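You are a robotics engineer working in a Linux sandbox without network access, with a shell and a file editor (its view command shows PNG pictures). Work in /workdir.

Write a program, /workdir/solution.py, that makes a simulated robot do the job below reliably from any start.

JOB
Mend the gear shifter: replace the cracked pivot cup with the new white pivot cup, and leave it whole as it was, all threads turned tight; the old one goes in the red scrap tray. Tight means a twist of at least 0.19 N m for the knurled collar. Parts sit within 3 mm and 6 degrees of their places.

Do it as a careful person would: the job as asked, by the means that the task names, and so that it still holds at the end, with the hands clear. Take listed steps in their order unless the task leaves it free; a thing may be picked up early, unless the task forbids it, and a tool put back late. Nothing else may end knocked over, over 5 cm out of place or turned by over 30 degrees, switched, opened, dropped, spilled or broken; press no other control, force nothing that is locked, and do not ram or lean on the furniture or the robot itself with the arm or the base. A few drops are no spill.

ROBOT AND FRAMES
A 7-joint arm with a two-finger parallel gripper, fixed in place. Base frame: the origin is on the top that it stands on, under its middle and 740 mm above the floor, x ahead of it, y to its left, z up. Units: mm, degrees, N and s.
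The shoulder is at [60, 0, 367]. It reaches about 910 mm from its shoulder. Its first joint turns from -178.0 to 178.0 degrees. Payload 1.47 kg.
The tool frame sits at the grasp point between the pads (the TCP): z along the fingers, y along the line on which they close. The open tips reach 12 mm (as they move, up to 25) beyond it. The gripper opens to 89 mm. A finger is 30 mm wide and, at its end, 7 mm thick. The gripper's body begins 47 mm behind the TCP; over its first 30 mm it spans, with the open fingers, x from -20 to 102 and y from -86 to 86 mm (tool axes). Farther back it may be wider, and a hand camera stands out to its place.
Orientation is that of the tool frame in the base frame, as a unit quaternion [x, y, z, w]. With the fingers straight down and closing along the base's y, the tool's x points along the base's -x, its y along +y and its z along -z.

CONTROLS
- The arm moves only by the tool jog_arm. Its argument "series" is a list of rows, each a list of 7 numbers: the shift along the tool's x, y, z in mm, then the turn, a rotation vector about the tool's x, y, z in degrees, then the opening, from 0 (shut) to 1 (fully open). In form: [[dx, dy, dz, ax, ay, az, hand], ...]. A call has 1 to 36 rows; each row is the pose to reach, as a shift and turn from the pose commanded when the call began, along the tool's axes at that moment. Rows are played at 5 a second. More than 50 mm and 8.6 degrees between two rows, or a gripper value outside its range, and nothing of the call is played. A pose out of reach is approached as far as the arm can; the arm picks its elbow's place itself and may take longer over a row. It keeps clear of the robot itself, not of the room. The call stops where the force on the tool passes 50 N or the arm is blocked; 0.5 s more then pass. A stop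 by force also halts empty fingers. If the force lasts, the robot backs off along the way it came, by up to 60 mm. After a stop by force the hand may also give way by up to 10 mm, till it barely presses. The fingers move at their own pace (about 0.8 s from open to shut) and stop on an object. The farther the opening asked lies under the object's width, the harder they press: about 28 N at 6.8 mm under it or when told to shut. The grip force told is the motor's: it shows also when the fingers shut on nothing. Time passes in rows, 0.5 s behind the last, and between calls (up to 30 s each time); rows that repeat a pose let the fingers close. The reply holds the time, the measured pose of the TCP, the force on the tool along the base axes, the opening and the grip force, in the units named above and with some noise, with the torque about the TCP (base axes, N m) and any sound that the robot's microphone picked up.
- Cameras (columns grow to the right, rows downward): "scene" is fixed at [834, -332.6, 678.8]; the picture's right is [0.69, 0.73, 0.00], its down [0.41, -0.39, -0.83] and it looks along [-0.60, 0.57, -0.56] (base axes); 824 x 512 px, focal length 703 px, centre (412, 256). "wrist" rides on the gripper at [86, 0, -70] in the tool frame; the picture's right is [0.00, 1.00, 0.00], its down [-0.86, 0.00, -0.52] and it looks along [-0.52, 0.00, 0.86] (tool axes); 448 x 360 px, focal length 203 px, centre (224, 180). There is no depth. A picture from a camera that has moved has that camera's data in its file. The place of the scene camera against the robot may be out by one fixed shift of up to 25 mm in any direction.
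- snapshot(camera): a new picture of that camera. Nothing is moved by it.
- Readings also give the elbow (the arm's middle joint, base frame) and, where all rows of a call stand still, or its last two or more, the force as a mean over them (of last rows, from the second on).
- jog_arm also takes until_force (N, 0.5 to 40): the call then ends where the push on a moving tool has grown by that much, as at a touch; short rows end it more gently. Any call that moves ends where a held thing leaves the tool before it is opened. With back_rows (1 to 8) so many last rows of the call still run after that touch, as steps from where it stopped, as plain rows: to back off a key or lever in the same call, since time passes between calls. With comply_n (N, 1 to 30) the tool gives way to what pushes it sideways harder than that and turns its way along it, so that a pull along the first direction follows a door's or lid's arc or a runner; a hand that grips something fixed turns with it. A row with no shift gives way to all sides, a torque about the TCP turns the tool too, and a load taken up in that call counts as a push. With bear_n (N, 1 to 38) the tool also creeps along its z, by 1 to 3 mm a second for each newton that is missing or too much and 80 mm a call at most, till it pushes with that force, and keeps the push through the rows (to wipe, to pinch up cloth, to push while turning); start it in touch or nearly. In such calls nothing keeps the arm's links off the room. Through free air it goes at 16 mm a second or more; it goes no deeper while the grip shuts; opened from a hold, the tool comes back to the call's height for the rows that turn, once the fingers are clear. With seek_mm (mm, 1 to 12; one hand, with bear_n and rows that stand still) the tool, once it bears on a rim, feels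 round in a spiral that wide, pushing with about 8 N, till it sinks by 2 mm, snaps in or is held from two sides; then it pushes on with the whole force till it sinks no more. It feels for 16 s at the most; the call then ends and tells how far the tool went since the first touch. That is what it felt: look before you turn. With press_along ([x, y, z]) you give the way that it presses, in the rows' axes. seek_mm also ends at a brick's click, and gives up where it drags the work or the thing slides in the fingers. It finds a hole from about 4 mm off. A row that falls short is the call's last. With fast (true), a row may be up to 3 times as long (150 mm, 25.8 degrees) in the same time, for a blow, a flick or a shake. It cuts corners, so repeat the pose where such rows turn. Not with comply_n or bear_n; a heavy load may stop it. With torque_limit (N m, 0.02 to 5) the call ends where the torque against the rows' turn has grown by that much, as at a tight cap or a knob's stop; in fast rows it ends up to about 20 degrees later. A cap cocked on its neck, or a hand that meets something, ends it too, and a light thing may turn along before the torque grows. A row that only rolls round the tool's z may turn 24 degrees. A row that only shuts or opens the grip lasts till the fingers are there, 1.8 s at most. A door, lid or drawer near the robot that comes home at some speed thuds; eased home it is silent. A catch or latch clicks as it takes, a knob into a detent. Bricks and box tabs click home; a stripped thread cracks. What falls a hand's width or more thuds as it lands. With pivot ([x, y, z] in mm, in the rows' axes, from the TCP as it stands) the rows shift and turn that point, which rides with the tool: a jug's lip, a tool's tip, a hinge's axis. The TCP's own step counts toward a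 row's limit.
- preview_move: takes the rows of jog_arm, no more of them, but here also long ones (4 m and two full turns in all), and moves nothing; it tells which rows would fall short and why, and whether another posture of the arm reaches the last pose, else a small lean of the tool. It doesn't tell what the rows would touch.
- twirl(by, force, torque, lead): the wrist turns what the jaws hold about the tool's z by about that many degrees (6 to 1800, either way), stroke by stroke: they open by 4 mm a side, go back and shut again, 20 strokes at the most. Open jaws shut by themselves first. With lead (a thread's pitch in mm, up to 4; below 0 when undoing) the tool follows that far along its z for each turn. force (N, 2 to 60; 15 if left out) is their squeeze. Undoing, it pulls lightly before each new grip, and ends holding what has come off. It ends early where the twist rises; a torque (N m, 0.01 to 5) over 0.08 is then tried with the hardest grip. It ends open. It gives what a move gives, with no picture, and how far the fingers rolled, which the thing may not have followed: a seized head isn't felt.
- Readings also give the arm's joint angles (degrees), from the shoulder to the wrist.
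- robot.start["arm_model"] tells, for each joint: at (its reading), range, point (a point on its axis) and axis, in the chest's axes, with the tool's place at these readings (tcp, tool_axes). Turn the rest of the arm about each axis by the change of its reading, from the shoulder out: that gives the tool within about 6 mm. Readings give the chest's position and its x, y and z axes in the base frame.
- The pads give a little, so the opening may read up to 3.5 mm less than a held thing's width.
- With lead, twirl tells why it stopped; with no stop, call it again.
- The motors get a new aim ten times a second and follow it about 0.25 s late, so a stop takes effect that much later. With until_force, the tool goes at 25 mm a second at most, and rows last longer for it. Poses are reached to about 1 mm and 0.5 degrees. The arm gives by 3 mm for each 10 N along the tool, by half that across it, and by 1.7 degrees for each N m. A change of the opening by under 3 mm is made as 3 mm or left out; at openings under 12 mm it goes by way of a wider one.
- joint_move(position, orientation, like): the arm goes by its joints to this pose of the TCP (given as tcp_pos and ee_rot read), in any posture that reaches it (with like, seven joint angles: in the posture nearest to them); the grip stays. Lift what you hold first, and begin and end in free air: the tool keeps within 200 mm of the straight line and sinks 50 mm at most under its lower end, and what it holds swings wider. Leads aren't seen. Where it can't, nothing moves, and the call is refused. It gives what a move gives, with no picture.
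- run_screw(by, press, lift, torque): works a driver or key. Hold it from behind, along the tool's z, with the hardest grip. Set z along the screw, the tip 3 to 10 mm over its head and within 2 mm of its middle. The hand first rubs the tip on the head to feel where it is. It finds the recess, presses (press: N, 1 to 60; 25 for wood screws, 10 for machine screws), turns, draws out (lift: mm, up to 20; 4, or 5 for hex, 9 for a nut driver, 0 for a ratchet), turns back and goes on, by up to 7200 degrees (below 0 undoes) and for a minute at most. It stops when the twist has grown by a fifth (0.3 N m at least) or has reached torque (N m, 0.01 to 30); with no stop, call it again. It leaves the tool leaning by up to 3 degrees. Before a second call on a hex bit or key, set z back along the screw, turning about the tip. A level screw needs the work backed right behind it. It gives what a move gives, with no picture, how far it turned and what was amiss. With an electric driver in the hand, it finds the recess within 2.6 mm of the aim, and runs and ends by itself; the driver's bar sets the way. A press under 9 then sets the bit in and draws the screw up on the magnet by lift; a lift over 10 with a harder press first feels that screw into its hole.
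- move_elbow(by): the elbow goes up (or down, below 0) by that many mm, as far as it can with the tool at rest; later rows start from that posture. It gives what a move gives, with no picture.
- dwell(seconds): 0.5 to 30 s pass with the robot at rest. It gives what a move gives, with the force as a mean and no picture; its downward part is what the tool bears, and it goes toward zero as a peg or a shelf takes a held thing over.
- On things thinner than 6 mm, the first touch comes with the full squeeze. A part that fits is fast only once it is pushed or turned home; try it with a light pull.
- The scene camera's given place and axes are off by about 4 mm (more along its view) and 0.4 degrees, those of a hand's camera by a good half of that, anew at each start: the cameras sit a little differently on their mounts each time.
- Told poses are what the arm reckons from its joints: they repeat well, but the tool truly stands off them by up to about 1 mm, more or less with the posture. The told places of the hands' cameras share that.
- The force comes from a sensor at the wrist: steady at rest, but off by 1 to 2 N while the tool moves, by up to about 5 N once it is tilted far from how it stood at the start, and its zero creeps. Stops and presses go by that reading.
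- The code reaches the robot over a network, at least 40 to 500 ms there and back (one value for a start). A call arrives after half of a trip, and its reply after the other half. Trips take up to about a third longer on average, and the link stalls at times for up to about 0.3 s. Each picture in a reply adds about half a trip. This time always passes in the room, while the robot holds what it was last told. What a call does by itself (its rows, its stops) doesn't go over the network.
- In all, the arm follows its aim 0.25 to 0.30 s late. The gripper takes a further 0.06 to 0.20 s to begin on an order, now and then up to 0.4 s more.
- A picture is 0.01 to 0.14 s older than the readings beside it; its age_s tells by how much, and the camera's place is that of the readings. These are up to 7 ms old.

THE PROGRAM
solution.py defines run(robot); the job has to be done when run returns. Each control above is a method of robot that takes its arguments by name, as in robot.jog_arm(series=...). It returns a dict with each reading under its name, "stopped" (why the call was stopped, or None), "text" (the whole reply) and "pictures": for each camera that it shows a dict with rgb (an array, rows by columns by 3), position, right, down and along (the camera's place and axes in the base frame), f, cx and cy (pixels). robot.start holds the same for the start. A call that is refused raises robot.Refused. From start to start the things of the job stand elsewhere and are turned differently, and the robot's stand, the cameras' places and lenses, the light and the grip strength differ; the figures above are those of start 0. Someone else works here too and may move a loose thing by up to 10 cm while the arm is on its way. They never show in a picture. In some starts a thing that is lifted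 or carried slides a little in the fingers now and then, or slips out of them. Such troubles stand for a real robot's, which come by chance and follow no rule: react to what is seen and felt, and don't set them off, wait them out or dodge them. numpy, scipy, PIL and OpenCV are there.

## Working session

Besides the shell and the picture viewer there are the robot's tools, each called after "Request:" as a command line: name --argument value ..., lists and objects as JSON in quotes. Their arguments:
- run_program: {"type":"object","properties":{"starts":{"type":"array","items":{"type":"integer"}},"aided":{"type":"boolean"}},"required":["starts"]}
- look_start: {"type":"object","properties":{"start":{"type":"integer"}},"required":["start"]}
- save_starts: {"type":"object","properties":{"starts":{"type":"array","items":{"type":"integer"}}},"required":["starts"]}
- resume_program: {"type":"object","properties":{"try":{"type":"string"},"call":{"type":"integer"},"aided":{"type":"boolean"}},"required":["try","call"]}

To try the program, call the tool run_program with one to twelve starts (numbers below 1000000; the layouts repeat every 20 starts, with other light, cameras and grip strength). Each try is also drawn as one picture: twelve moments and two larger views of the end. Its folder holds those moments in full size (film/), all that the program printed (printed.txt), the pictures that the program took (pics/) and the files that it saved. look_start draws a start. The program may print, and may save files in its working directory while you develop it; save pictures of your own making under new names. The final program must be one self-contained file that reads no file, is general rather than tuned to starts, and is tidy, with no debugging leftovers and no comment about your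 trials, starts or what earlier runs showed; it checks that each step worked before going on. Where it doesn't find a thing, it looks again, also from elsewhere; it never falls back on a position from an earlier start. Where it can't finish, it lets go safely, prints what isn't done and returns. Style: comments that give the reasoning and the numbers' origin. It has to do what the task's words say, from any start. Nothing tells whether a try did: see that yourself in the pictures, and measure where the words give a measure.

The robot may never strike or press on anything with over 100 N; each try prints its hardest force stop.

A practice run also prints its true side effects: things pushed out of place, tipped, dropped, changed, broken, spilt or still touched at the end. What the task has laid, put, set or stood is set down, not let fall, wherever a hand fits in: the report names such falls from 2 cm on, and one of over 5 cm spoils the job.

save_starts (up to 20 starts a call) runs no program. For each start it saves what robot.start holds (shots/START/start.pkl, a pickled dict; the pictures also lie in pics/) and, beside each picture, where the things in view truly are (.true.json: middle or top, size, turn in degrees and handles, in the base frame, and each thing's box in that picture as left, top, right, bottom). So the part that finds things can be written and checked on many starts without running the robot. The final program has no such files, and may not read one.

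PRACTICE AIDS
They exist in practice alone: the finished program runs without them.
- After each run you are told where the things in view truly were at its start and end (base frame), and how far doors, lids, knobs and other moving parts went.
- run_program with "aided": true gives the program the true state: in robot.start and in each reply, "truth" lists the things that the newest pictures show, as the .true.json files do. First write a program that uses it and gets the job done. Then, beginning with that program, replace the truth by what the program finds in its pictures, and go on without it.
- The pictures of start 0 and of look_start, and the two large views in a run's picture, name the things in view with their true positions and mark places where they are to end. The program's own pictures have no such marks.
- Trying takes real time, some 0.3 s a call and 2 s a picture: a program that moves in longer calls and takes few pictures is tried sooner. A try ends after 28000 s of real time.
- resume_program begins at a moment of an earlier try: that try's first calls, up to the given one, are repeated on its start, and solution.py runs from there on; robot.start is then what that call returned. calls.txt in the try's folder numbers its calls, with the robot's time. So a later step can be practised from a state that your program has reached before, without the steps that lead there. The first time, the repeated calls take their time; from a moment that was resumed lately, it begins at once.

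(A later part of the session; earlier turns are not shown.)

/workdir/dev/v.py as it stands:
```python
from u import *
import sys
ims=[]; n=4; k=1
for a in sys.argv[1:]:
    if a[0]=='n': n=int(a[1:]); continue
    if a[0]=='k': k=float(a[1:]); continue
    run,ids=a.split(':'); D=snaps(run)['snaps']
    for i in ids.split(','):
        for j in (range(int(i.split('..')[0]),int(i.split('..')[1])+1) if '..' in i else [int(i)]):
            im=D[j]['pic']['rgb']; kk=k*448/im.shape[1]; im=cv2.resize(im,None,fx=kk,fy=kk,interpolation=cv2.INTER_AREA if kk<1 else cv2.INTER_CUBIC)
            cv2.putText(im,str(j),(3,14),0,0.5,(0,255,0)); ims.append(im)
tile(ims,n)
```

```bash
cd /workdir; grep -B7 -A7 "left the tool\|it sank" runs/009_start{21,22,23,26,29,31,32,33,34}/printed.txt | cut -c15-290; cd dev; python3 v.py n4 k1 009_start25:56..58 009_start32:77..81
```

```text
23/printed.txt-choose [ 326. -325.   26.] (35.0, np.float64(38.934732155695066), 0, 0)
23/printed.txt-#48 jog_a  t 86.5 [325.6, -325.8, 215.0] yaw 129.3 lean 0.0 -0.3 F [0.1, -0.1, -0.7] Tz 0.0 w 56.8 16.4 q [-42, 0, -9, 137, 0, 43, 0]
23/printed.txt-ik [-51.   0.  -0. 137.  -0.  43.  -0.]
23/printed.txt-#49 joint  t 87.5 [325.9, -325.5, 215.1] yaw 129.2 lean -0.1 0.0 F [0.3, -0.2, -0.2] Tz 0.0 w 56.8 15.7 q [-42, 0, -9, 137, 0, 43, 0]
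23/printed.txt-#50 jog_a  t 89.3 [325.5, -325.1, 85.9] yaw 129.2 lean -0.1 0.0 F [0.0, -0.2, -0.2] Tz 0.0 w 56.8 16.1 q [-43, 20, -7, 139, 6, 21, -5]
23/printed.txt-#51 snap 19 wrist
23/printed.txt-      T rubber dust boot [325.0, -325.0, 81.0] -62.0 1 [60.0, 103.0]
23/printed.txt:#52 jog_a  t 91.1 [326.5, -325.3, 41.1] yaw 129.3 lean 0.6 0.1 F [1.2, 0.1, 1.8] Tz -0.02 w 50.7 1.2 q [-46, 28, -4, 137, 9, 14, -7] stopped in row 2: the held thing left the tool; the commanded pose is now the measured one
23/printed.txt-#53 dwell {'seconds': 0.5} t 92.3 [326.5, -325.1, 41.2] yaw 129.3 lean 0.6 0.1 F [0.18, 0.16, 0.73] Tz 0.0 w 50.7 0.1 q [-46, 28, -4, 137, 9, 14, -7]
23/printed.txt-#54 jog_a {'until_force': 3} t 93.5 [326.9, -325.3, 40.5] yaw 129.3 lean 0.6 0.1 F [0.2, -0.2, 0.2] Tz -0.01 w 50.7 0.3 q [-46, 28, -4, 137, 9, 14, -7] stopped in row 2: the force on the tool changed by as much as was asked; the commanded pose now lies on the r
23/printed.txt-#55 snap 20 wrist
23/printed.txt-      T rubber dust boot [325.0, -322.0, 21.0] -52.0 0 [0.0, 42.0]
23/printed.txt-#56 jog_a  t 95.3 [326.9, -325.2, 40.5] yaw 129.3 lean 0.6 0.1 F [0.2, -0.11, -0.07] Tz 0.0 w 72.4 0.0 q [-46, 28, -4, 137, 9, 14, -7]
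23/printed.txt-#57 jog_a  t 96.6 [325.9, -325.2, 112.7] yaw 129.3 lean 0.5 0.3 F [0.3, 0.0, -0.2] Tz -0.01 w 72.4 0.0 q [-43, 15, -8, 140, 6, 25, -5]
23/printed.txt-#58 snap 21 wrist

26/printed.txt-      T white pivot cup [-9.0, -380.0, 136.0] 103.0 0 [121.0, 151.0]
26/printed.txt-#167 jog_a  t 277.4 [-10.1, -380.6, 140.1] yaw 79.4 lean 0.1 0.1 F [0.0, 0.4, 0.0] Tz 0.01 w 29.6 28.0 q [-85, 6, -15, 146, 3, 28, -2]
26/printed.txt-#168 snap 51 wrist
26/printed.txt-      T white pivot cup [-9.0, -381.0, 111.0] 103.0 0 [96.0, 125.0]
26/printed.txt-#169 jog_a {'until_force': 5} t 280.4 [-10.4, -379.6, 124.7] yaw 79.4 lean 0.1 0.1 F [0.0, 0.2, -0.1] Tz -0.01 w 29.6 27.5 q [-86, 9, -14, 146, 5, 25, -4] stopped in row 10: the force on the tool changed by as much as was asked; the commanded pose now lies on t
26/printed.txt-#170 snap 52 wrist
26/printed.txt-      T white pivot cup [-10.0, -380.0, 95.0] 103.0 0 [81.0, 110.0]
26/printed.txt:#171 jog_a {'bear_n': 8, 'seek_mm': 6} t 288.9 [-11.5, -379.2, 110.1] yaw 80.8 lean 0.5 0.4 F [-1.15, 2.28, 6.62] Tz 0.0 w 29.6 27.8 q [-86, 11, -14, 147, 8, 22, -8] the tool went since the first touch: [-0.8, 0.7, 0.1] stopped in row 3: it sank and bears again
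26/printed.txt-#172 dwell {'seconds': 0.5} t 290.1 [-11.7, -379.2, 110.1] yaw 80.8 lean 0.5 0.4 F [0.65, 0.01, 0.14] Tz -0.01 w 29.6 27.9 q [-86, 11, -14, 147, 9, 22, -8]
26/printed.txt-#173 snap 53 wrist
26/printed.txt-      T white pivot cup [-10.0, -380.0, 81.0] 104.0 1 [66.0, 95.0]
26/printed.txt-#174 jog_a {'until_force': 5} t 291.8 [-11.6, -379.1, 110.1] yaw 80.8 lean 0.5 0.4 F [0.6, 0.5, 0.7] Tz -0.01 w 29.6 27.7 q [-86, 11, -14, 147, 8, 22, -8] stopped in row 3: the force on the tool changed by as much as was asked; the commanded pose now lies on th
26/printed.txt-#175 jog_a  t 293.4 [-11.6, -379.1, 110.1] yaw 80.8 lean 0.5 0.4 F [0.28, 0.23, 0.09] Tz 0.0 w 50.0 0.0 q [-86, 11, -14, 147, 8, 22, -8]
26/printed.txt-#176 jog_a  t 294.5 [-11.0, -378.8, 160.1] yaw 80.8 lean 0.5 0.4 F [0.2, 0.0, -0.2] Tz -0.01 w 50.0 0.0 q [-84, 2, -16, 147, 2, 31, -3]
26/printed.txt-#177 snap 54 wrist

31/printed.txt-      T white pivot cup [262.0, -133.0, 135.0] -38.0 0 [121.0, 150.0]
31/printed.txt-#168 jog_a  t 271.3 [261.4, -133.7, 139.7] yaw 146.5 lean 0.1 0.1 F [-0.3, 0.0, -0.2] Tz -0.01 w 30.0 28.1 q [-33, -21, -1, 175, -1, 26, 0]
31/printed.txt-#169 snap 51 wrist
31/printed.txt-      T white pivot cup [261.0, -133.0, 110.0] -38.0 0 [96.0, 125.0]
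31/printed.txt-#170 jog_a {'until_force': 5} t 274.2 [262.2, -134.6, 124.6] yaw 146.5 lean 0.1 0.1 F [-0.4, -0.2, -0.3] Tz -0.01 w 30.0 28.1 q [-33, -16, -1, 175, -1, 21, 0] stopped in row 10: the force on the tool changed by as much as was asked; the commanded pose now lies 
31/printed.txt-#171 snap 52 wrist
31/printed.txt-      T white pivot cup [262.0, -134.0, 95.0] -38.0 0 [81.0, 110.0]
31/printed.txt:#172 jog_a {'bear_n': 8, 'seek_mm': 6} t 280.6 [261.7, -135.1, 109.8] yaw 148.0 lean 0.2 0.2 F [-1.48, -1.27, 6.01] Tz -0.01 w 29.6 27.5 q [-32, -11, -2, 175, -1, 16, -2] the tool went since the first touch: [-0.9, -0.6, 0.0] stopped in row 3: it sank and bears
31/printed.txt-#173 dwell {'seconds': 0.5} t 281.8 [261.8, -135.3, 109.8] yaw 148.0 lean 0.3 0.2 F [0.24, 0.77, 0.29] Tz -0.01 w 29.6 28.1 q [-32, -11, -2, 175, 0, 16, -2]
31/printed.txt-#174 snap 53 wrist
31/printed.txt-      T white pivot cup [261.0, -135.0, 81.0] -37.0 0 [66.0, 95.0]
31/printed.txt-#175 jog_a {'until_force': 5} t 283.2 [261.9, -135.4, 109.8] yaw 148.0 lean 0.2 0.2 F [-0.2, 0.1, -0.1] Tz -0.01 w 29.6 28.1 q [-32, -11, -2, 175, -1, 16, -2] stopped in row 3: the force on the tool changed by as much as was asked; the commanded pose now lies o
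31/printed.txt-#176 jog_a  t 284.8 [261.9, -135.4, 109.7] yaw 148.0 lean 0.2 0.2 F [-0.2, 0.17, 0.08] Tz -0.01 w 50.0 0.1 q [-32, -11, -2, 175, -1, 16, -2]
31/printed.txt-#177 jog_a  t 285.9 [261.1, -135.5, 160.5] yaw 148.0 lean 0.2 0.4 F [0.1, -0.1, -0.2] Tz -0.02 w 50.0 0.0 q [-33, -27, -2, 174, -1, 33, -1]
31/printed.txt-#178 snap 54 wrist
```

```bash
cd /workdir; ls dev runs | head -100; cat dev/p1_geom.py
```

```text
dev:
a.png
aided.py
c1.py
c2.py
c3.py
c4.py
cal.pkl
core.py
core0.py
e1.py
e2.py
e3.py
e4.py
e5.py
e6.py
e7.py
lay.py
layouts.py
lib0.py
log.py
m1.py
m2.py
m_scene0.png
m_scene1.png
m_wrist0.png
m_wrist1.png
mine.py
mont.py
o1.py
o2.py
p1_geom.py
p2_arm.py
p3_vision.py
sheet.py
t1.py
t2.py
t3.py
t4.py
u.py
v.py

runs:
002_start0
003_start0
004_start0
005_start0
006_start0
007_start0
008_start14
008_start15
008_start4
009_start21
009_start22
009_start23
009_start25
009_start26
009_start29
009_start31
009_start32
009_start33
009_start34
010_start40
010_start41
010_start44
010_start47
010_start48
010_start50
010_start53
010_start55
010_start56
010_start57
010_start58
010_start59
"""Mend the gear shifter: swap the cracked pivot cup for the new white one.

Units are mm, degrees and N; places are in the robot's base frame unless a name says otherwise.
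"""
import copy

import cv2
import numpy as np
from scipy import ndimage
from scipy.optimize import least_squares, minimize
from scipy.spatial.transform import Rotation

UP = np.array([0.0, 0.0, 1.0])
FINGERS_DOWN = np.diag([-1.0, 1.0, -1.0])


class Failed(Exception):
    """A step cannot be done."""


class Slipped(Failed):
    """The carried part has left the fingers."""


# ------------------------------------------------------------------------------------- geometry

def turn(vector):
    """Rotation matrix of a rotation vector in degrees."""
    return cv2.Rodrigues(np.radians(np.asarray(vector, float)))[0]


def turn_vector(matrix):
    return Rotation.from_matrix(matrix).as_rotvec(degrees=True)


def about_z(angle):
    return turn([0, 0, angle])


def turn_between(a, b):
    """The shortest rotation that takes the unit vector a to the unit vector b."""
    cross = np.cross(a, b)
    sine = np.linalg.norm(cross)
    if sine < 1e-9:
        return np.eye(3) if a @ b > 0 else turn([180, 0, 0])
    return turn(cross / sine * np.degrees(np.arctan2(sine, a @ b)))


def unit(v):
    return v / np.maximum(np.linalg.norm(v, axis=-1, keepdims=True), 1e-9)


def angle_between(a, b):
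    return float(np.degrees(np.arccos(np.clip(a @ b, -1, 1))))


def bearing(v):
    return float(np.degrees(np.arctan2(v[1], v[0])))


def heading(angle):
    return about_z(angle)[:, 0]


def wrap(angle):
    return (angle + 180) % 360 - 180


def at_height(point, z):
    return np.array([point[0], point[1], z], float)


def flat_distance(a, b):
    return float(np.hypot(a[0] - b[0], a[1] - b[1]))


def hand_axes(yaw, lean=0.0):
    """Fingers down, turned about the vertical, then leaning about the line on which they close."""
    return about_z(yaw) @ FINGERS_DOWN @ turn([0, lean, 0])


def yaw_and_lean(axes):
    """Inverse of hand_axes; the lean is a rotation vector in the upright tool's axes."""
    upright = turn_between(axes[:, 2], -UP) @ axes
    return bearing(-upright[:, 0]), turn_vector(upright.T @ axes)


def ramp(value, zero, one):
    return np.clip((value - zero) / (one - zero), 0, 1)


class Pose:
    """A place and three axes (the matrix's columns)."""

    def __init__(self, origin, axes=np.eye(3)):
        self.origin, self.axes = np.array(origin, float), axes
        self.axis = axes[:, 2]

    def apply(self, points):
        return np.asarray(points) @ self.axes.T + self.origin

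    def local(self, points):
        return (points - self.origin) @ self.axes

    def __matmul__(self, other):
        return Pose(self.apply(other.origin), self.axes @ other.axes)

    def inverse(self):
        return Pose(-self.origin @ self.axes, self.axes.T)

    def shifted(self, shift):
        return Pose(self.origin + shift, self.axes)

    def raised(self, height):
        return self.shifted(height * UP)

    def turned(self, rotation, pivot):
        return Pose(pivot + rotation @ (self.origin - pivot), rotation @ self.axes)


# Obstacles are functions from points to their distance (below zero inside).

def box(centre, half, axes=np.eye(3)):
    centre, half = np.array(centre, float), np.array(half, float)

    def distance(points):
        d = np.abs((points - centre) @ axes) - half
        return np.linalg.norm(np.maximum(d, 0), axis=-1) + np.minimum(d.max(axis=-1), 0)
    return distance


def cylinder(foot, axis, radius, length):
    centre = np.array(foot, float) + axis * length / 2

    def distance(points):
        along = (points - centre) @ axis
        across = np.linalg.norm(points - centre - along[..., None] * axis, axis=-1)
        d = np.stack([across - radius, np.abs(along) - length / 2], -1)
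        return np.linalg.norm(np.maximum(d, 0), axis=-1) + np.minimum(d.max(axis=-1), 0)
    return distance


def distance_to(obstacles, points):
    return np.min([obstacle(points) for obstacle in obstacles], axis=0)


def box_skin(low, high, spacing=20):
    """Points spread over the faces of a box."""
    ticks = [np.linspace(a, b, int(np.ceil((b - a) / spacing)) + 1) for a, b in zip(low, high)]
    grid = np.stack(np.meshgrid(*ticks), -1).reshape(-1, 3)
    return grid[(np.isclose(grid, low) | np.isclose(grid, high)).any(axis=1)]
```

```bash
cd /workdir; cat dev/p2_arm.py
```

```text
# ------------------------------------------------------------------------------------ the robot

FULL_OPENING = 89.0
SHOULDER = np.array([60.0, 0.0, 367.0])
ROLL_LIMIT = 150          # the last joint ends at 175; the rest is for the elbow's own drift

# Deck, foot, column and camera mast of the robot's stand, as measured in the scene pictures.
STAND = [box([2, 38, 85], [130, 182, 17]), cylinder([0, 0, 0], UP, 105, 70),
         cylinder([60, 0, 100], UP, 65, 330), cylinder([-75, 165, 100], UP, 45, 800)]


def finger_reach(opening):
    """How far the tips stand beyond the TCP; felt by touching the table at these openings."""
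    return float(np.interp(opening, [12, 30, 45, 57, 75, 89], [25.9, 25.7, 24.4, 22.8, 18.5, 13.1]))


def hand_boxes(opening):
    """Fingers, knuckles, body, side box, camera and its bracket as (low, high) in tool axes."""
    half, tip = opening / 2, finger_reach(opening)
    side = [((-15, half, tip - 18), (15, half + 8, tip)),
            ((-16, half, tip - 50), (16, half + 18, tip - 18)),
            ((-20, half, -90), (20, 62 + 0.27 * opening, -42))]
    mirrored = [((lo[0], -hi[1], lo[2]), (hi[0], -lo[1], hi[2])) for lo, hi in side]
    return side + mirrored + [((-20, -40, -77), (20, 40, -47)), ((-40, -62, -170), (40, 62, -77)),
                              ((-64, -22, -135), (-40, 22, -77)), ((68, -22, -100), (110, 22, -58)),
                              ((40, -10, -130), (80, 10, -85))]


def hand_skin(opening):
    return np.vstack([box_skin(low, high) for low, high in hand_boxes(opening)])


class Kinematics:
    """The arm's joints, from the model that the robot reports."""

    def __init__(self, start):
        model, chest = start["arm_model"], np.array(start["chest position"])
        self.zero = np.array(model["at"])
        self.low, self.high = (np.array(model["range"]) + [4, -4]).T
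        self.points = np.array(model["point"] + [model["tcp"]]) + chest
        self.axes = unit(np.array(model["axis"]))
        self.tool = Rotation.from_matrix(np.array(model["tool_axes"]).T).as_matrix()

    def forward(self, joints):
        """Points on the joints' axes (last: the TCP), those axes, and the tool's axes."""
        points, axes, tool = self.points.copy(), self.axes.copy(), self.tool
        for i, change in enumerate(joints - self.zero):
            r = turn(axes[i] * change)
            points[i + 1:] = (points[i + 1:] - points[i]) @ r.T + points[i]
            axes[i + 1:] = axes[i + 1:] @ r.T
            tool = r @ tool
        return points, axes, tool

    def solve(self, position, tool, seed=None):
        """Joints for a pose, elbow up and wrist unswung if that reaches; None if nothing does."""
        azimuth = bearing(position - SHOULDER)
        roll = wrap(azimuth + 180 - yaw_and_lean(tool)[0])
        seeds = [[azimuth, 10, 0, 130, swing, 40, roll - swing] for swing in (0, 80, -80)]
        for joints in ([] if seed is None else [seed]) + seeds:
            joints = self._descend(np.clip(joints, self.low, self.high), position, tool)
            if joints is not None:
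                return joints
        return None

    def _descend(self, joints, position, tool):
        lever = 200                                     # mm that weigh as much as one radian
        for _ in range(40):
            points, axes, now = self.forward(joints)
            error = np.r_[position - points[-1], lever * cv2.Rodrigues(tool @ now.T)[0].ravel()]
            if np.linalg.norm(error) < 0.5:
                return joints
            jacobian = np.hstack([np.cross(axes, points[-1] - points[:-1]), lever * axes]).T
            ease = np.array([1, 1, 0.1, 1, 1, 1, 1.0])  # a stiff third joint keeps the elbow up
            for _ in range(2):
                weighted = jacobian * ease
                step = np.degrees(weighted.T @ np.linalg.solve(weighted @ jacobian.T + 30 * np.eye(6), error))
                ease[((joints >= self.high) & (step > 0)) | ((joints <= self.low) & (step < 0))] = 0
            joints = np.clip(joints + step * min(1, 20 / max(np.abs(step).max(), 1e-9)), self.low, self.high)
        return None

    def links(self, joints):
        """Centres and radii of balls that cover the arm from the elbow to the flange."""
        points, axes, _ = self.forward(joints)
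        flange, knuckle = points[6], points[6] - 97 * axes[6]
        forearm = points[4] + axes[4] * ((points[3] - points[4]) @ axes[4])
        centres = [points[2], points[3], *np.linspace(forearm, points[4], 7)[1:],
                   knuckle, (knuckle + flange) / 2, flange]
        return np.array(centres), np.array([65, 75, 60, 60, 60, 60, 65, 62, 50, 48, 46])


class Arm:
    """The controls, with the commanded pose kept in step: rows of a jog start from that pose."""

    def __init__(self, robot):
        self.robot = robot
        self.kinematics = Kinematics(robot.start)
        self.held_width = None
        self._read(robot.start)
        self.aim, self.aim_axes = self.position, self.axes
        self.opening = self.width

    def _read(self, reply):
        self.reply = reply
        self.position = np.array(reply["tcp_pos"], float)
        self.axes = Rotation.from_quat(reply["ee_rot"]).as_matrix()
        self.joints = np.array(reply["joint angles"], float)
        self.force = np.array(reply.get("mean force", reply["force"]), float)
        self.twist = reply["wrist_torque"][2]
        self.width = reply["grip_width"]

    def _check_hold(self):
        if self.held_width is not None and self.width < 0.5 * self.held_width:
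            self.held_width = None
            raise Slipped("a part slipped out of the fingers")

    def _play(self, poses, **options):
        rows, rotation = [], np.zeros(3)
        for position, axes in poses:
            short = turn_vector(self.aim_axes.T @ axes)
            rotation = min(short, short - 360 * unit(short), key=lambda r: np.linalg.norm(r - rotation))
            row = np.r_[self.aim_axes.T @ (position - self.aim), rotation, self.opening / FULL_OPENING]
            rows.append(row.tolist())
        origin = self.aim
        self._read(self.robot.jog_arm(series=rows, **options))
        self.aim, self.aim_axes = poses[-1]
        stopped = self.reply["stopped"] or ""
        if "row's line" in stopped:
            way = unit(self.aim - origin)
            self.aim = origin + way * ((self.position - origin) @ way)
        if "bear_n" in options or "measured one" in stopped or np.linalg.norm(self.aim - self.position) > 4:
            self.aim, self.aim_axes = self.position, self.axes
        if np.linalg.norm(turn_vector(self.aim_axes.T @ self.axes)) > 2:
            self.aim_axes = self.axes
        if stopped and "asked" not in stopped and self.held_width is not None:
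            self._read(self.robot.dwell(seconds=0.5))
        self._check_hold()
        return stopped

    def follow(self, poses, **options):
        """Go through poses a row apart. Returns why the arm stopped early, or an empty string."""
        for first in range(0, len(poses), 36):
            stopped = self._play(poses[first:first + 36], **options)
            if stopped:
                return stopped
        return ""

    def line(self, position, axes=None, step=30.0, **options):
        """Move straight, `step` mm a row."""
        shift = np.asarray(position, float) - self.aim
        rotation = np.zeros(3) if axes is None else turn_vector(self.aim_axes.T @ axes)
        count = int(np.ceil(max(np.linalg.norm(shift) / step, np.linalg.norm(rotation) / 8, 1)))
        return self.follow([(self.aim + shift * k, self.aim_axes @ turn(rotation * k))
                            for k in np.arange(1, count + 1) / count], **options)

    def to_height(self, z, **options):
        return self.line(at_height(self.aim, z), **options)

    def set_posture(self, position, axes, joints):
        """Undo the elbow's drift; this also makes the commanded pose exactly known."""
        try:
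            reply = self.robot.joint_move(position=list(map(float, position)), like=list(map(float, joints)),
                                          orientation=list(map(float, Rotation.from_matrix(axes).as_quat())))
        except self.robot.Refused:
            return
        self._read(reply)
        self.aim, self.aim_axes = (self.position, self.axes) if reply["stopped"] else (position, axes)
        self._check_hold()

    def set_opening(self, opening):
        self.held_width = None
        self.opening = float(np.clip(opening, 0, FULL_OPENING))
        self._play([(self.aim, self.aim_axes)] * 2)

    def grip(self, width, opening=0.0):
        """Shut the fingers; true if they stopped on something of about that width."""
        self.set_opening(opening)
        if abs(self.width - width) < 7:                 # the pads give by up to 3.5 mm
            self.held_width = self.width
        return self.held_width is not None

    def rest(self):
        self._read(self.robot.dwell(seconds=0.5))
        self._check_hold()

    def roll(self):
        """The hand's yaw against the arm's plane, counted like the last joint."""
        plain = bearing(self.aim - SHOULDER) + 180 - yaw_and_lean(self.aim_axes)[0]
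        return self.joints[6] + wrap(plain - self.joints[6])

    def arc(self, height, position, axes, bulge=0.0):
        """Poses a row apart on a level way round the shoulder; the wrist never passes its end."""
        a, b = self.aim - SHOULDER, position - SHOULDER
        (_, lean_a), (yaw_b, lean_b) = yaw_and_lean(self.aim_axes), yaw_and_lean(axes)
        first = np.r_[np.hypot(*a[:2]), bearing(a), self.roll(), lean_a]
        change = np.r_[np.hypot(*b[:2]), bearing(b), wrap(bearing(b) + 180 - yaw_b), lean_b] - first
        widest = first[0] + max(change[0], 0) + max(bulge, 0)
        length = np.hypot(abs(change[0]) + np.pi * abs(bulge), widest * np.radians(change[1]))
        rotation = abs(change[1] - change[2]) + np.linalg.norm(change[3:])
        count = int(np.ceil(max(length / 30, rotation / 8, 1)))
        poses = []
        for k in np.arange(1, count + 1) / count:
            radius, azimuth, roll, *lean = first + k * change
            place = SHOULDER + (radius + bulge * np.sin(np.pi * k)) * heading(azimuth)
            poses.append((at_height(place, height), hand_axes(azimuth + 180 - roll) @ turn(lean)))
        return poses
```

```bash
cd /workdir; cat dev/p3_vision.py
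```

```text
# ----------------------------------------------------------------------------------- the things
# A shape is a list of convex pieces (colour, points). Each thing has its origin under the middle
# of its foot and z along its axis. The sizes were measured by fitting these shapes to pictures.

def lathe(colour, *profile):
    """A round piece from (height, radius) pairs; a single pair gives a face or a hole."""
    angles = np.linspace(0, 2 * np.pi, 32, endpoint=False)
    return colour, np.vstack([np.c_[r * np.cos(angles), r * np.sin(angles), np.full(32, z)] for z, r in profile])


def block(colour, half_x, half_y, bottom, top):
    return colour, box_skin((-half_x, -half_y, bottom), (half_x, half_y, top), 50)


class Thing:
    """Something to be seen and kept clear of. Its pose is None while it is unknown."""

    def __init__(self, name, colour, shape, symmetry=None, solids=None):
        self.name, self.colour, self.shape = name, colour, shape
        self.symmetry = symmetry                # turn after which it looks the same; None if round
        self.points = np.vstack([points for _, points in shape])
        self.height = self.points[:, 2].max()
        self.radius = np.abs(self.points[:, :2]).max(axis=0).mean()
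        if solids is None and symmetry:
            solids = [box([0, 0, self.height / 2], self.points.max(axis=0) * [1, 1, 0.5])]
        self.solids = solids or [cylinder([0, 0, 0], UP, self.radius, self.height)]
        self.pose = None

    def centre(self, pose=None):
        return (pose or self.pose).apply([0, 0, self.height / 2])

    def posed(self, centre, axes):
        return Pose(centre - axes[:, 2] * self.height / 2, axes)

    def __call__(self, points):
        return distance_to(self.solids, self.pose.local(points))


def boot_shape(z=0):
    return [lathe("dark", (z, 28.1), (z + 15, 28.1), (z + 34.8, 15.9), (z + 42, 10.5))]


def cup_shape(colour):
    return [lathe(colour, (0, 14), (2, 15.1), (29, 15.1)), lathe(colour, (29, 15.1)),
            lathe(None, (29, 13.1)), lathe(None, (0, 9))]


def ring_shape(z=0):
    return [lathe("blue", (z, 14.7), (z + 12, 14.7)), lathe("blue", (z + 12, 14.7))]


COLLAR_SHAPE = [lathe("brass", (0, 24.8), (36, 24.8)), lathe("brass", (36, 24.4)),
                lathe(None, (36, 8.7)), lathe(None, (0, 19))]
LEVER_SHAPE = [lathe(None, (0, 5), (36, 5)), lathe(None, (36, 5), (41, 11), (47, 12.5), (53, 11), (57, 6)),
               *ring_shape(57), lathe("dark", (69, 5.9), (113, 5.9)), lathe(None, (113, 5), (128.5, 5))]
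HOUSING_SHAPE = [block("red", 95, 65, 0, 9.5), block("not red", 70.4, 48.5, 55.7, 55.7)]
HOUSING_SOLIDS = [box([0, 0, 8], [95, 65, 8]), box([0, 0, 32], [71, 49, 32]), cylinder([0, 0, 0], UP, 19, 85)]
HOLDER_SHAPE = [block("pale", 35, 35, 0, 40), block("pale", 35, 35, 40, 40), lathe(None, (40, 6.2))]
TRAY_SHAPE = [("red", np.vstack([block("red", 68, 52, 0, 0)[1], block("red", 74, 55, 30, 30)[1]]))]

# The leaflet is a sheet that leans back on a foot plate, propped by two ribs.
SHEET = Pose([0, -21, 133], turn([60.6, 0, 0]))
LEAFLET_SHAPE = [block("pale", 210, 96, 0, 4), ("pale", SHEET.apply(block("pale", 210, 152, 0, 0)[1]))]
LEAFLET_SOLIDS = [box([0, 0, 2], [210, 96, 2]), box(SHEET.origin, [211, 153, 3], SHEET.axes),
                  box([0, 25, 95], [130, 107, 27], turn([107, 0, 0]))]


# ---------------------------------------------------------------------------------------- sight

def sample(image, pixels):
    """The image between its pixels; pixel i covers the coordinates i to i + 1."""
    grid = np.atleast_2d((pixels - 0.5).astype(np.float32).view(np.complex64)[..., 0])
    values = cv2.remap(image, grid.real.copy(), grid.imag.copy(), cv2.INTER_LINEAR)
    return values.reshape(pixels.shape[:-1] + image.shape[2:])


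def outward_normals(polygon):
    return unit((np.roll(polygon, -1, axis=0) - polygon)[:, ::-1] * [1, -1])


class View:
    """A picture of the hand camera. `free` is 1 where nothing known blocks the sight."""

    def __init__(self, picture, hand, mount, opening):
        self.hand, self.camera = hand, hand @ mount
        self.f, self.middle = picture["f"], np.array([picture["cx"], picture["cy"]])
        self.rgb = cv2.GaussianBlur(np.asarray(picture["rgb"], np.float32), (0, 0), 0.6)
        self.free = np.ones(self.rgb.shape[:2], np.float32)
        self.free[int(0.9 * len(self.free)):] = 0                       # the gripper's body
        self.hide([hand.apply(box_skin(low, high)) for low, high in hand_boxes(opening)[:7]])
        self.colours = {}

    def classify(self, table_rgb):
        """Rate each pixel for each colour. Ratios to the table's grey cancel cast and exposure;
        each ramp spans the gap between the values measured on that material and on the others."""
        red, green, blue = np.moveaxis(np.log((self.rgb / table_rgb + 0.06) / 1.06), -1, 0)
        light, rosy, yellow = (red + green + blue) / 3, red - green, green - blue
        warm = cv2.GaussianBlur(red - blue, (0, 0), 0.8)
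        maps = {"red": ramp(rosy - yellow, 0.15, 0.45) * ramp(rosy, 0.2, 0.4),
                "brass": ramp(yellow, 0.2, 0.42) * ramp(rosy - 0.45 * yellow, 0.08, 0.0),
                "brown": ramp(yellow, 0.2, 0.35) * ramp(rosy - 0.45 * yellow, -0.04, 0.05),
                "blue": ramp(yellow, -0.2, -0.45),
                "dark": ramp(light, -0.8, -1.3) * ramp(np.abs(warm), 0.6, 0.35),
                "pale": (np.maximum(ramp(warm, 0.03, 0.08), ramp(light, 0.25, 0.45))
                         * ramp(warm, 0.42, 0.3) * ramp(light, -1.4, -0.9)),
                "table": (ramp(np.abs(warm), 0.08, 0.04) * ramp(light, -1.1, -0.8) * ramp(light, 0.4, 0.25)
                          * ramp(ndimage.gaussian_gradient_magnitude(light, 1.2), 0.04, 0.02))}
        maps["not red"] = 1 - maps["red"]
        self.colours = {name: values.astype(np.float32) for name, values in maps.items()}

    def project(self, points):
        local = self.camera.local(points)
        return self.middle + self.f * local[..., :2] / np.maximum(local[..., 2:], 1)

    def hull(self, points):
        """Those of the points that span their outline, and their pixels."""
        ahead = np.flatnonzero(self.camera.local(points)[:, 2] > 10)
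        if len(ahead) < 3:
            return ahead[:0], np.zeros((0, 2))
        pixels = self.project(points[ahead])
        corners = cv2.convexHull(pixels.astype(np.float32), returnPoints=False)[:, 0]
        return ahead[corners], pixels[corners]

    def hide(self, clouds):
        clear = np.ones_like(self.free)
        for points in clouds:
            corners, pixels = self.hull(points)
            if len(corners):
                cv2.fillConvexPoly(clear, pixels.astype(np.int32), 0)
        self.free = self.free * cv2.erode(clear, np.ones((5, 5)))

    def past(self, things, bounds=None):
        """This view without what those things cover, nor what lies beyond the table's bounds."""
        view = copy.copy(self)
        view.hide([thing.pose.apply(points) for thing in things for _, points in thing.shape])
        if bounds:
            pixels = np.dstack(np.indices(self.free.shape)[::-1]) + 0.5 - self.middle
            rays = np.dstack([pixels, np.full(self.free.shape, self.f)]) @ self.camera.axes.T
            ground = self.camera.origin + rays * self.camera.origin[2] / np.maximum(-rays[..., 2:], 1e-3)
            view.free = view.free * (bounds(ground) > 0)
        return view

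    def pieces(self, thing, pose):
        """(colour, corners, their pixels) of each piece, the farthest along the axis first."""
        level = pose.local(self.camera.origin)[2]
        found = []
        for colour, points in sorted(thing.shape, key=lambda piece: -abs(level - piece[1][:, 2].mean())):
            corners, pixels = self.hull(pose.apply(points))
            if len(corners) > 2:
                found.append((colour, points[corners], pixels))
        return found

    def overlap(self, thing, pose):
        """Shares of the thing's picture that show its colour and that can be seen, and the same
        for a band round it. It is drawn into a small window, so its size costs no time."""
        pieces = self.pieces(thing, pose)
        if not pieces:
            return np.zeros(4)
        pixels = np.clip(np.vstack([p for _, _, p in pieces]), -100, 2 * self.middle + 100)
        scale = 48 / max(np.ptp(pixels, axis=0).max(), 1)
        shift = 32 - scale * (pixels.min(axis=0) + pixels.max(axis=0)) / 2
        warp = np.c_[scale * np.eye(2), shift + scale / 2 - 0.5]

        def window(image):
            return cv2.warpAffine(image, warp, (64, 64))

        def drawn(colours):
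            mask = np.zeros((128, 128), np.uint8)
            for colour, _, polygon in pieces:
                corners = (32 * (polygon * scale + shift) - 8).astype(np.int32)
                cv2.fillConvexPoly(mask, corners, 255 * (colour in colours), shift=4)
            return cv2.resize(mask, (64, 64), interpolation=cv2.INTER_AREA) / np.float32(255)

        def shares(mask, colour):
            seen = mask * free
            return np.array([(seen * window(self.colours[colour])).sum(), seen.sum()]) / (mask.sum() + 1)

        free = window(self.free)
        colours = {colour for colour, _, _ in pieces}
        whole = drawn(colours)
        inside = [shares(drawn({colour}), colour) for colour in colours - {None}] or [np.zeros(2)]
        return np.r_[np.mean(inside, axis=0), shares(cv2.dilate(whole, np.ones((13, 13))) - whole, thing.colour)]

    def outline(self, thing, pose):
        """Points of the thing (in its own axes) on its visible edges, and the edges' normals."""
        pieces = self.pieces(thing, pose)
        found = [np.zeros((0, 5))]
        for i, (_, corners, polygon) in enumerate(pieces):
            run = np.r_[0, np.cumsum(np.linalg.norm(np.roll(polygon, -1, axis=0) - polygon, axis=1))]
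            stops = np.linspace(0, run[-1], int(np.clip(run[-1] / 2, 8, 160)), endpoint=False)
            part, side = np.modf(np.interp(stops, run, np.arange(len(run))))
            side = side.astype(int) % len(corners)
            points = corners[side] + part[:, None] * (np.roll(corners, -1, axis=0) - corners)[side]
            pixels = self.project(pose.apply(points))
            seen = sample(self.free, pixels) > 0.99
            for _, _, cover in pieces[i + 1:]:
                normals = outward_normals(cover)
                seen &= (pixels @ normals.T - (cover * normals).sum(axis=1)).max(axis=1) > 0.3
            found.append(np.c_[points, outward_normals(polygon)[side]][seen])
        return np.hsplit(np.vstack(found), [3])

    def edges(self, thing, pose, reach):
        """For each outline point, the clearest step in colour within about `reach` pixels."""
        points, normals = self.outline(thing, pose)
        if not len(points):
            return points, normals, np.zeros((0, 2)), np.zeros(0)
        offsets = np.arange(-2.5 * reach - 1, 2.5 * reach + 1.1, 0.25)
        lines = self.project(pose.apply(points))[:, None] + offsets[:, None] * normals[:, None]
        along = (normals[:, ::-1] * [1, -1])[:, None]
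        profile = np.mean([sample(self.rgb, lines + k * along) for k in (-1, 0, 1)], axis=0)
        slope = 4 * np.sqrt((ndimage.gaussian_filter1d(profile, 2, axis=1, order=1) ** 2).mean(axis=-1))
        peak = slope == ndimage.maximum_filter1d(slope, 3, axis=1)
        best = np.argmax(peak * slope / (slope + 10) * np.exp(-0.5 * (offsets / reach) ** 2), axis=1)
        rows = np.arange(len(points))
        strength = slope[rows, best] ** 2
        return points, normals, lines[rows, best], strength / (strength + 4 ** 2)   # grain gives 1 to 2


# How far a fit may change a pose: spreads of the shifts along, and turns about, x, y and z.
STANDING = np.array([30, 30, 0, 0, 0, 0.0])
TURNING = np.array([30, 30, 0, 0, 0, 20.0])
LOOSE = np.array([30, 30, 30, 20, 20, 20.0])


def nudged(thing, pose, step):
    return pose.turned(turn(step[3:]), thing.centre(pose)).shifted(step[:3])


def match(thing, pose, views):
    """Near 1 if the thing's colours fill its outline and end there; near 0 if not, or unseen."""
    shares = np.array([view.overlap(thing, pose) for view in views])
    inside, seen, around, seen_around = shares.sum(axis=0)
    return inside / (seen + 0.1) * ramp(shares[:, 1].max(), 0.05, 0.3) - (around + 0.05) / (seen_around + 0.1)


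def fit_colours(thing, pose, views, freedom):
    """The pose nearby that matches best, and its match."""
    steps = np.diag([0.4 * thing.radius] * 3 + [15] * 3)[freedom > 0]
    simplex = np.vstack([np.zeros(len(steps)), np.eye(len(steps))])
    best = minimize(lambda x: -match(thing, nudged(thing, pose, x @ steps), views), simplex[0], method="Nelder-Mead",
                    options={"initial_simplex": simplex, "xatol": 0.04, "fatol": 0.01, "maxfev": 35 * len(steps)})
    return nudged(thing, pose, best.x @ steps), -best.fun


def edge_misses(pose, views, edges):
    """By how many pixels each outline point misses its edge."""
    return np.concatenate([((view.project(pose.apply(points)) - pixels) * normals).sum(axis=1)
                           for view, (points, normals, pixels, _) in zip(views, edges)])


def fit_outline(thing, views, posed, count, reaches=(3, 2, 1, 1)):
    """Choose `count` numbers, each expected within about 1 of 0, so that the outline at
    posed(numbers) lies on edges. Returns the pose and the share of its outline that does."""
    numbers = np.zeros(count)
    for reach in reaches:
        pose = posed(numbers)
        edges = [view.edges(thing, pose, reach) for view in views]
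        weights = np.concatenate([edge[3] for edge in edges])
        for _ in range(4):
            misses = edge_misses(posed(numbers), views, edges)
            slopes = np.array([edge_misses(posed(numbers + 1e-3 * e), views, edges) - misses for e in np.eye(count)])
            weighted = 1e3 * slopes * weights / (1 + (misses / (0.4 * reach)) ** 2)   # stray edges count little
            numbers -= np.linalg.solve(1e3 * weighted @ slopes.T + np.eye(count), weighted @ misses + numbers)
    pose = posed(numbers)
    return pose, (weights * (np.abs(edge_misses(pose, views, edges)) < 1)).sum() / (len(weights) + 5)


def fit_edges(thing, pose, views, freedom, **options):
    steps = np.diag(freedom)[freedom > 0]
    return fit_outline(thing, views, lambda x: nudged(thing, pose, x @ steps), len(steps), **options)


class Grid:
    """A square of level points, for maps seen from above."""

    def __init__(self, middle, half, spacing):
        ticks = np.arange(-half, half + 1, spacing)
        self.spacing = spacing
        self.points = np.stack(np.meshgrid(ticks + middle[0], ticks + middle[1], [0.0]), -1)[:, :, 0]

    def gather(self, views, colour, height=0.0):
        """In how many views each point shows that colour, and in how many it can be seen."""
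        shown = seen = 0
        for view in views:
            pixels = view.project(self.points + height * UP)
            free = sample(view.free, pixels)
            shown, seen = shown + free * sample(view.colours[colour], pixels), seen + free
        return shown, seen

    def blobs(self, views, colour, height, radius):
        """High where a patch of that colour and size stands out from what is round it."""
        maps = self.gather(views, colour, height)

        def share(width):
            shown, seen = (cv2.GaussianBlur(m, (0, 0), width / self.spacing) for m in maps)
            return shown / (seen + 0.3)
        return np.maximum(share(0.6 * radius) - share(1.8 * radius), 0)

    def peaks(self, values, count):
        rows, columns = np.nonzero((values == ndimage.maximum_filter(values, 7)) & (values > 0.02))
        best = np.argsort(-values[rows, columns])[:count]
        return self.points[rows[best], columns[best]]


def best_fit(thing, guesses, views, freedom, keep=4):
    """Refine the most promising guesses; returns the best pose, its match and its edge share."""
    results = []
    for guess in sorted(guesses, key=lambda pose: -match(thing, pose, views))[:keep]:
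        pose, share = fit_edges(thing, fit_colours(thing, guess, views, freedom)[0], views, freedom)
        results.append((pose, match(thing, pose, views), share))
    return max(results, key=lambda result: result[1] + result[2], default=(None, 0, 0))


def standing_guesses(thing, places):
    return [Pose(place, about_z(yaw)) for place in places for yaw in range(0, thing.symmetry or 1, 30)]


def find_standing(thing, views, grid):
    places = grid.peaks(grid.blobs(views, thing.colour, thing.height / 2, thing.radius), 6)
    return best_fit(thing, standing_guesses(thing, places), views, TURNING if thing.symmetry else STANDING)


def find_table(views, grid):
    """The points of the largest even grey area."""
    shown, seen = grid.gather(views, "table")
    labels, _ = ndimage.label(ndimage.binary_opening(shown > 0.5 * seen + 0.2, iterations=2))
    return grid.points[labels == 1 + np.argmax(np.bincount(labels.ravel(), minlength=2)[1:])]


def fence(points, axes):
    """An obstacle: all that is outside the level rectangle with these axes round the points."""
    low, high = (points @ axes).min(axis=0), (points @ axes).max(axis=0)
    return lambda p: np.minimum(p @ axes - low, high - p @ axes)[..., :2].min(axis=-1)


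def calibrate(shifter, views, mount):
    """Fit the camera's mount and the shifter's pose together. Seen from several sides, an error
    of the mount goes round with the hand while the shifter stays, which tells the two apart."""
    start, fitted = shifter.pose, [mount]

    def posed(x):
        fitted[0] = mount @ Pose(3 * x[:3], turn(0.3 * x[3:6]))
        for view in views:
            view.camera = view.hand @ fitted[0]
        return nudged(shifter, start, np.r_[10 * x[6:8], 0, 0, 0, 5 * x[8]])
    shifter.pose, share = fit_outline(shifter, views, posed, 9, reaches=(8, 5, 3, 2, 1, 1))
    return fitted[0], share
```

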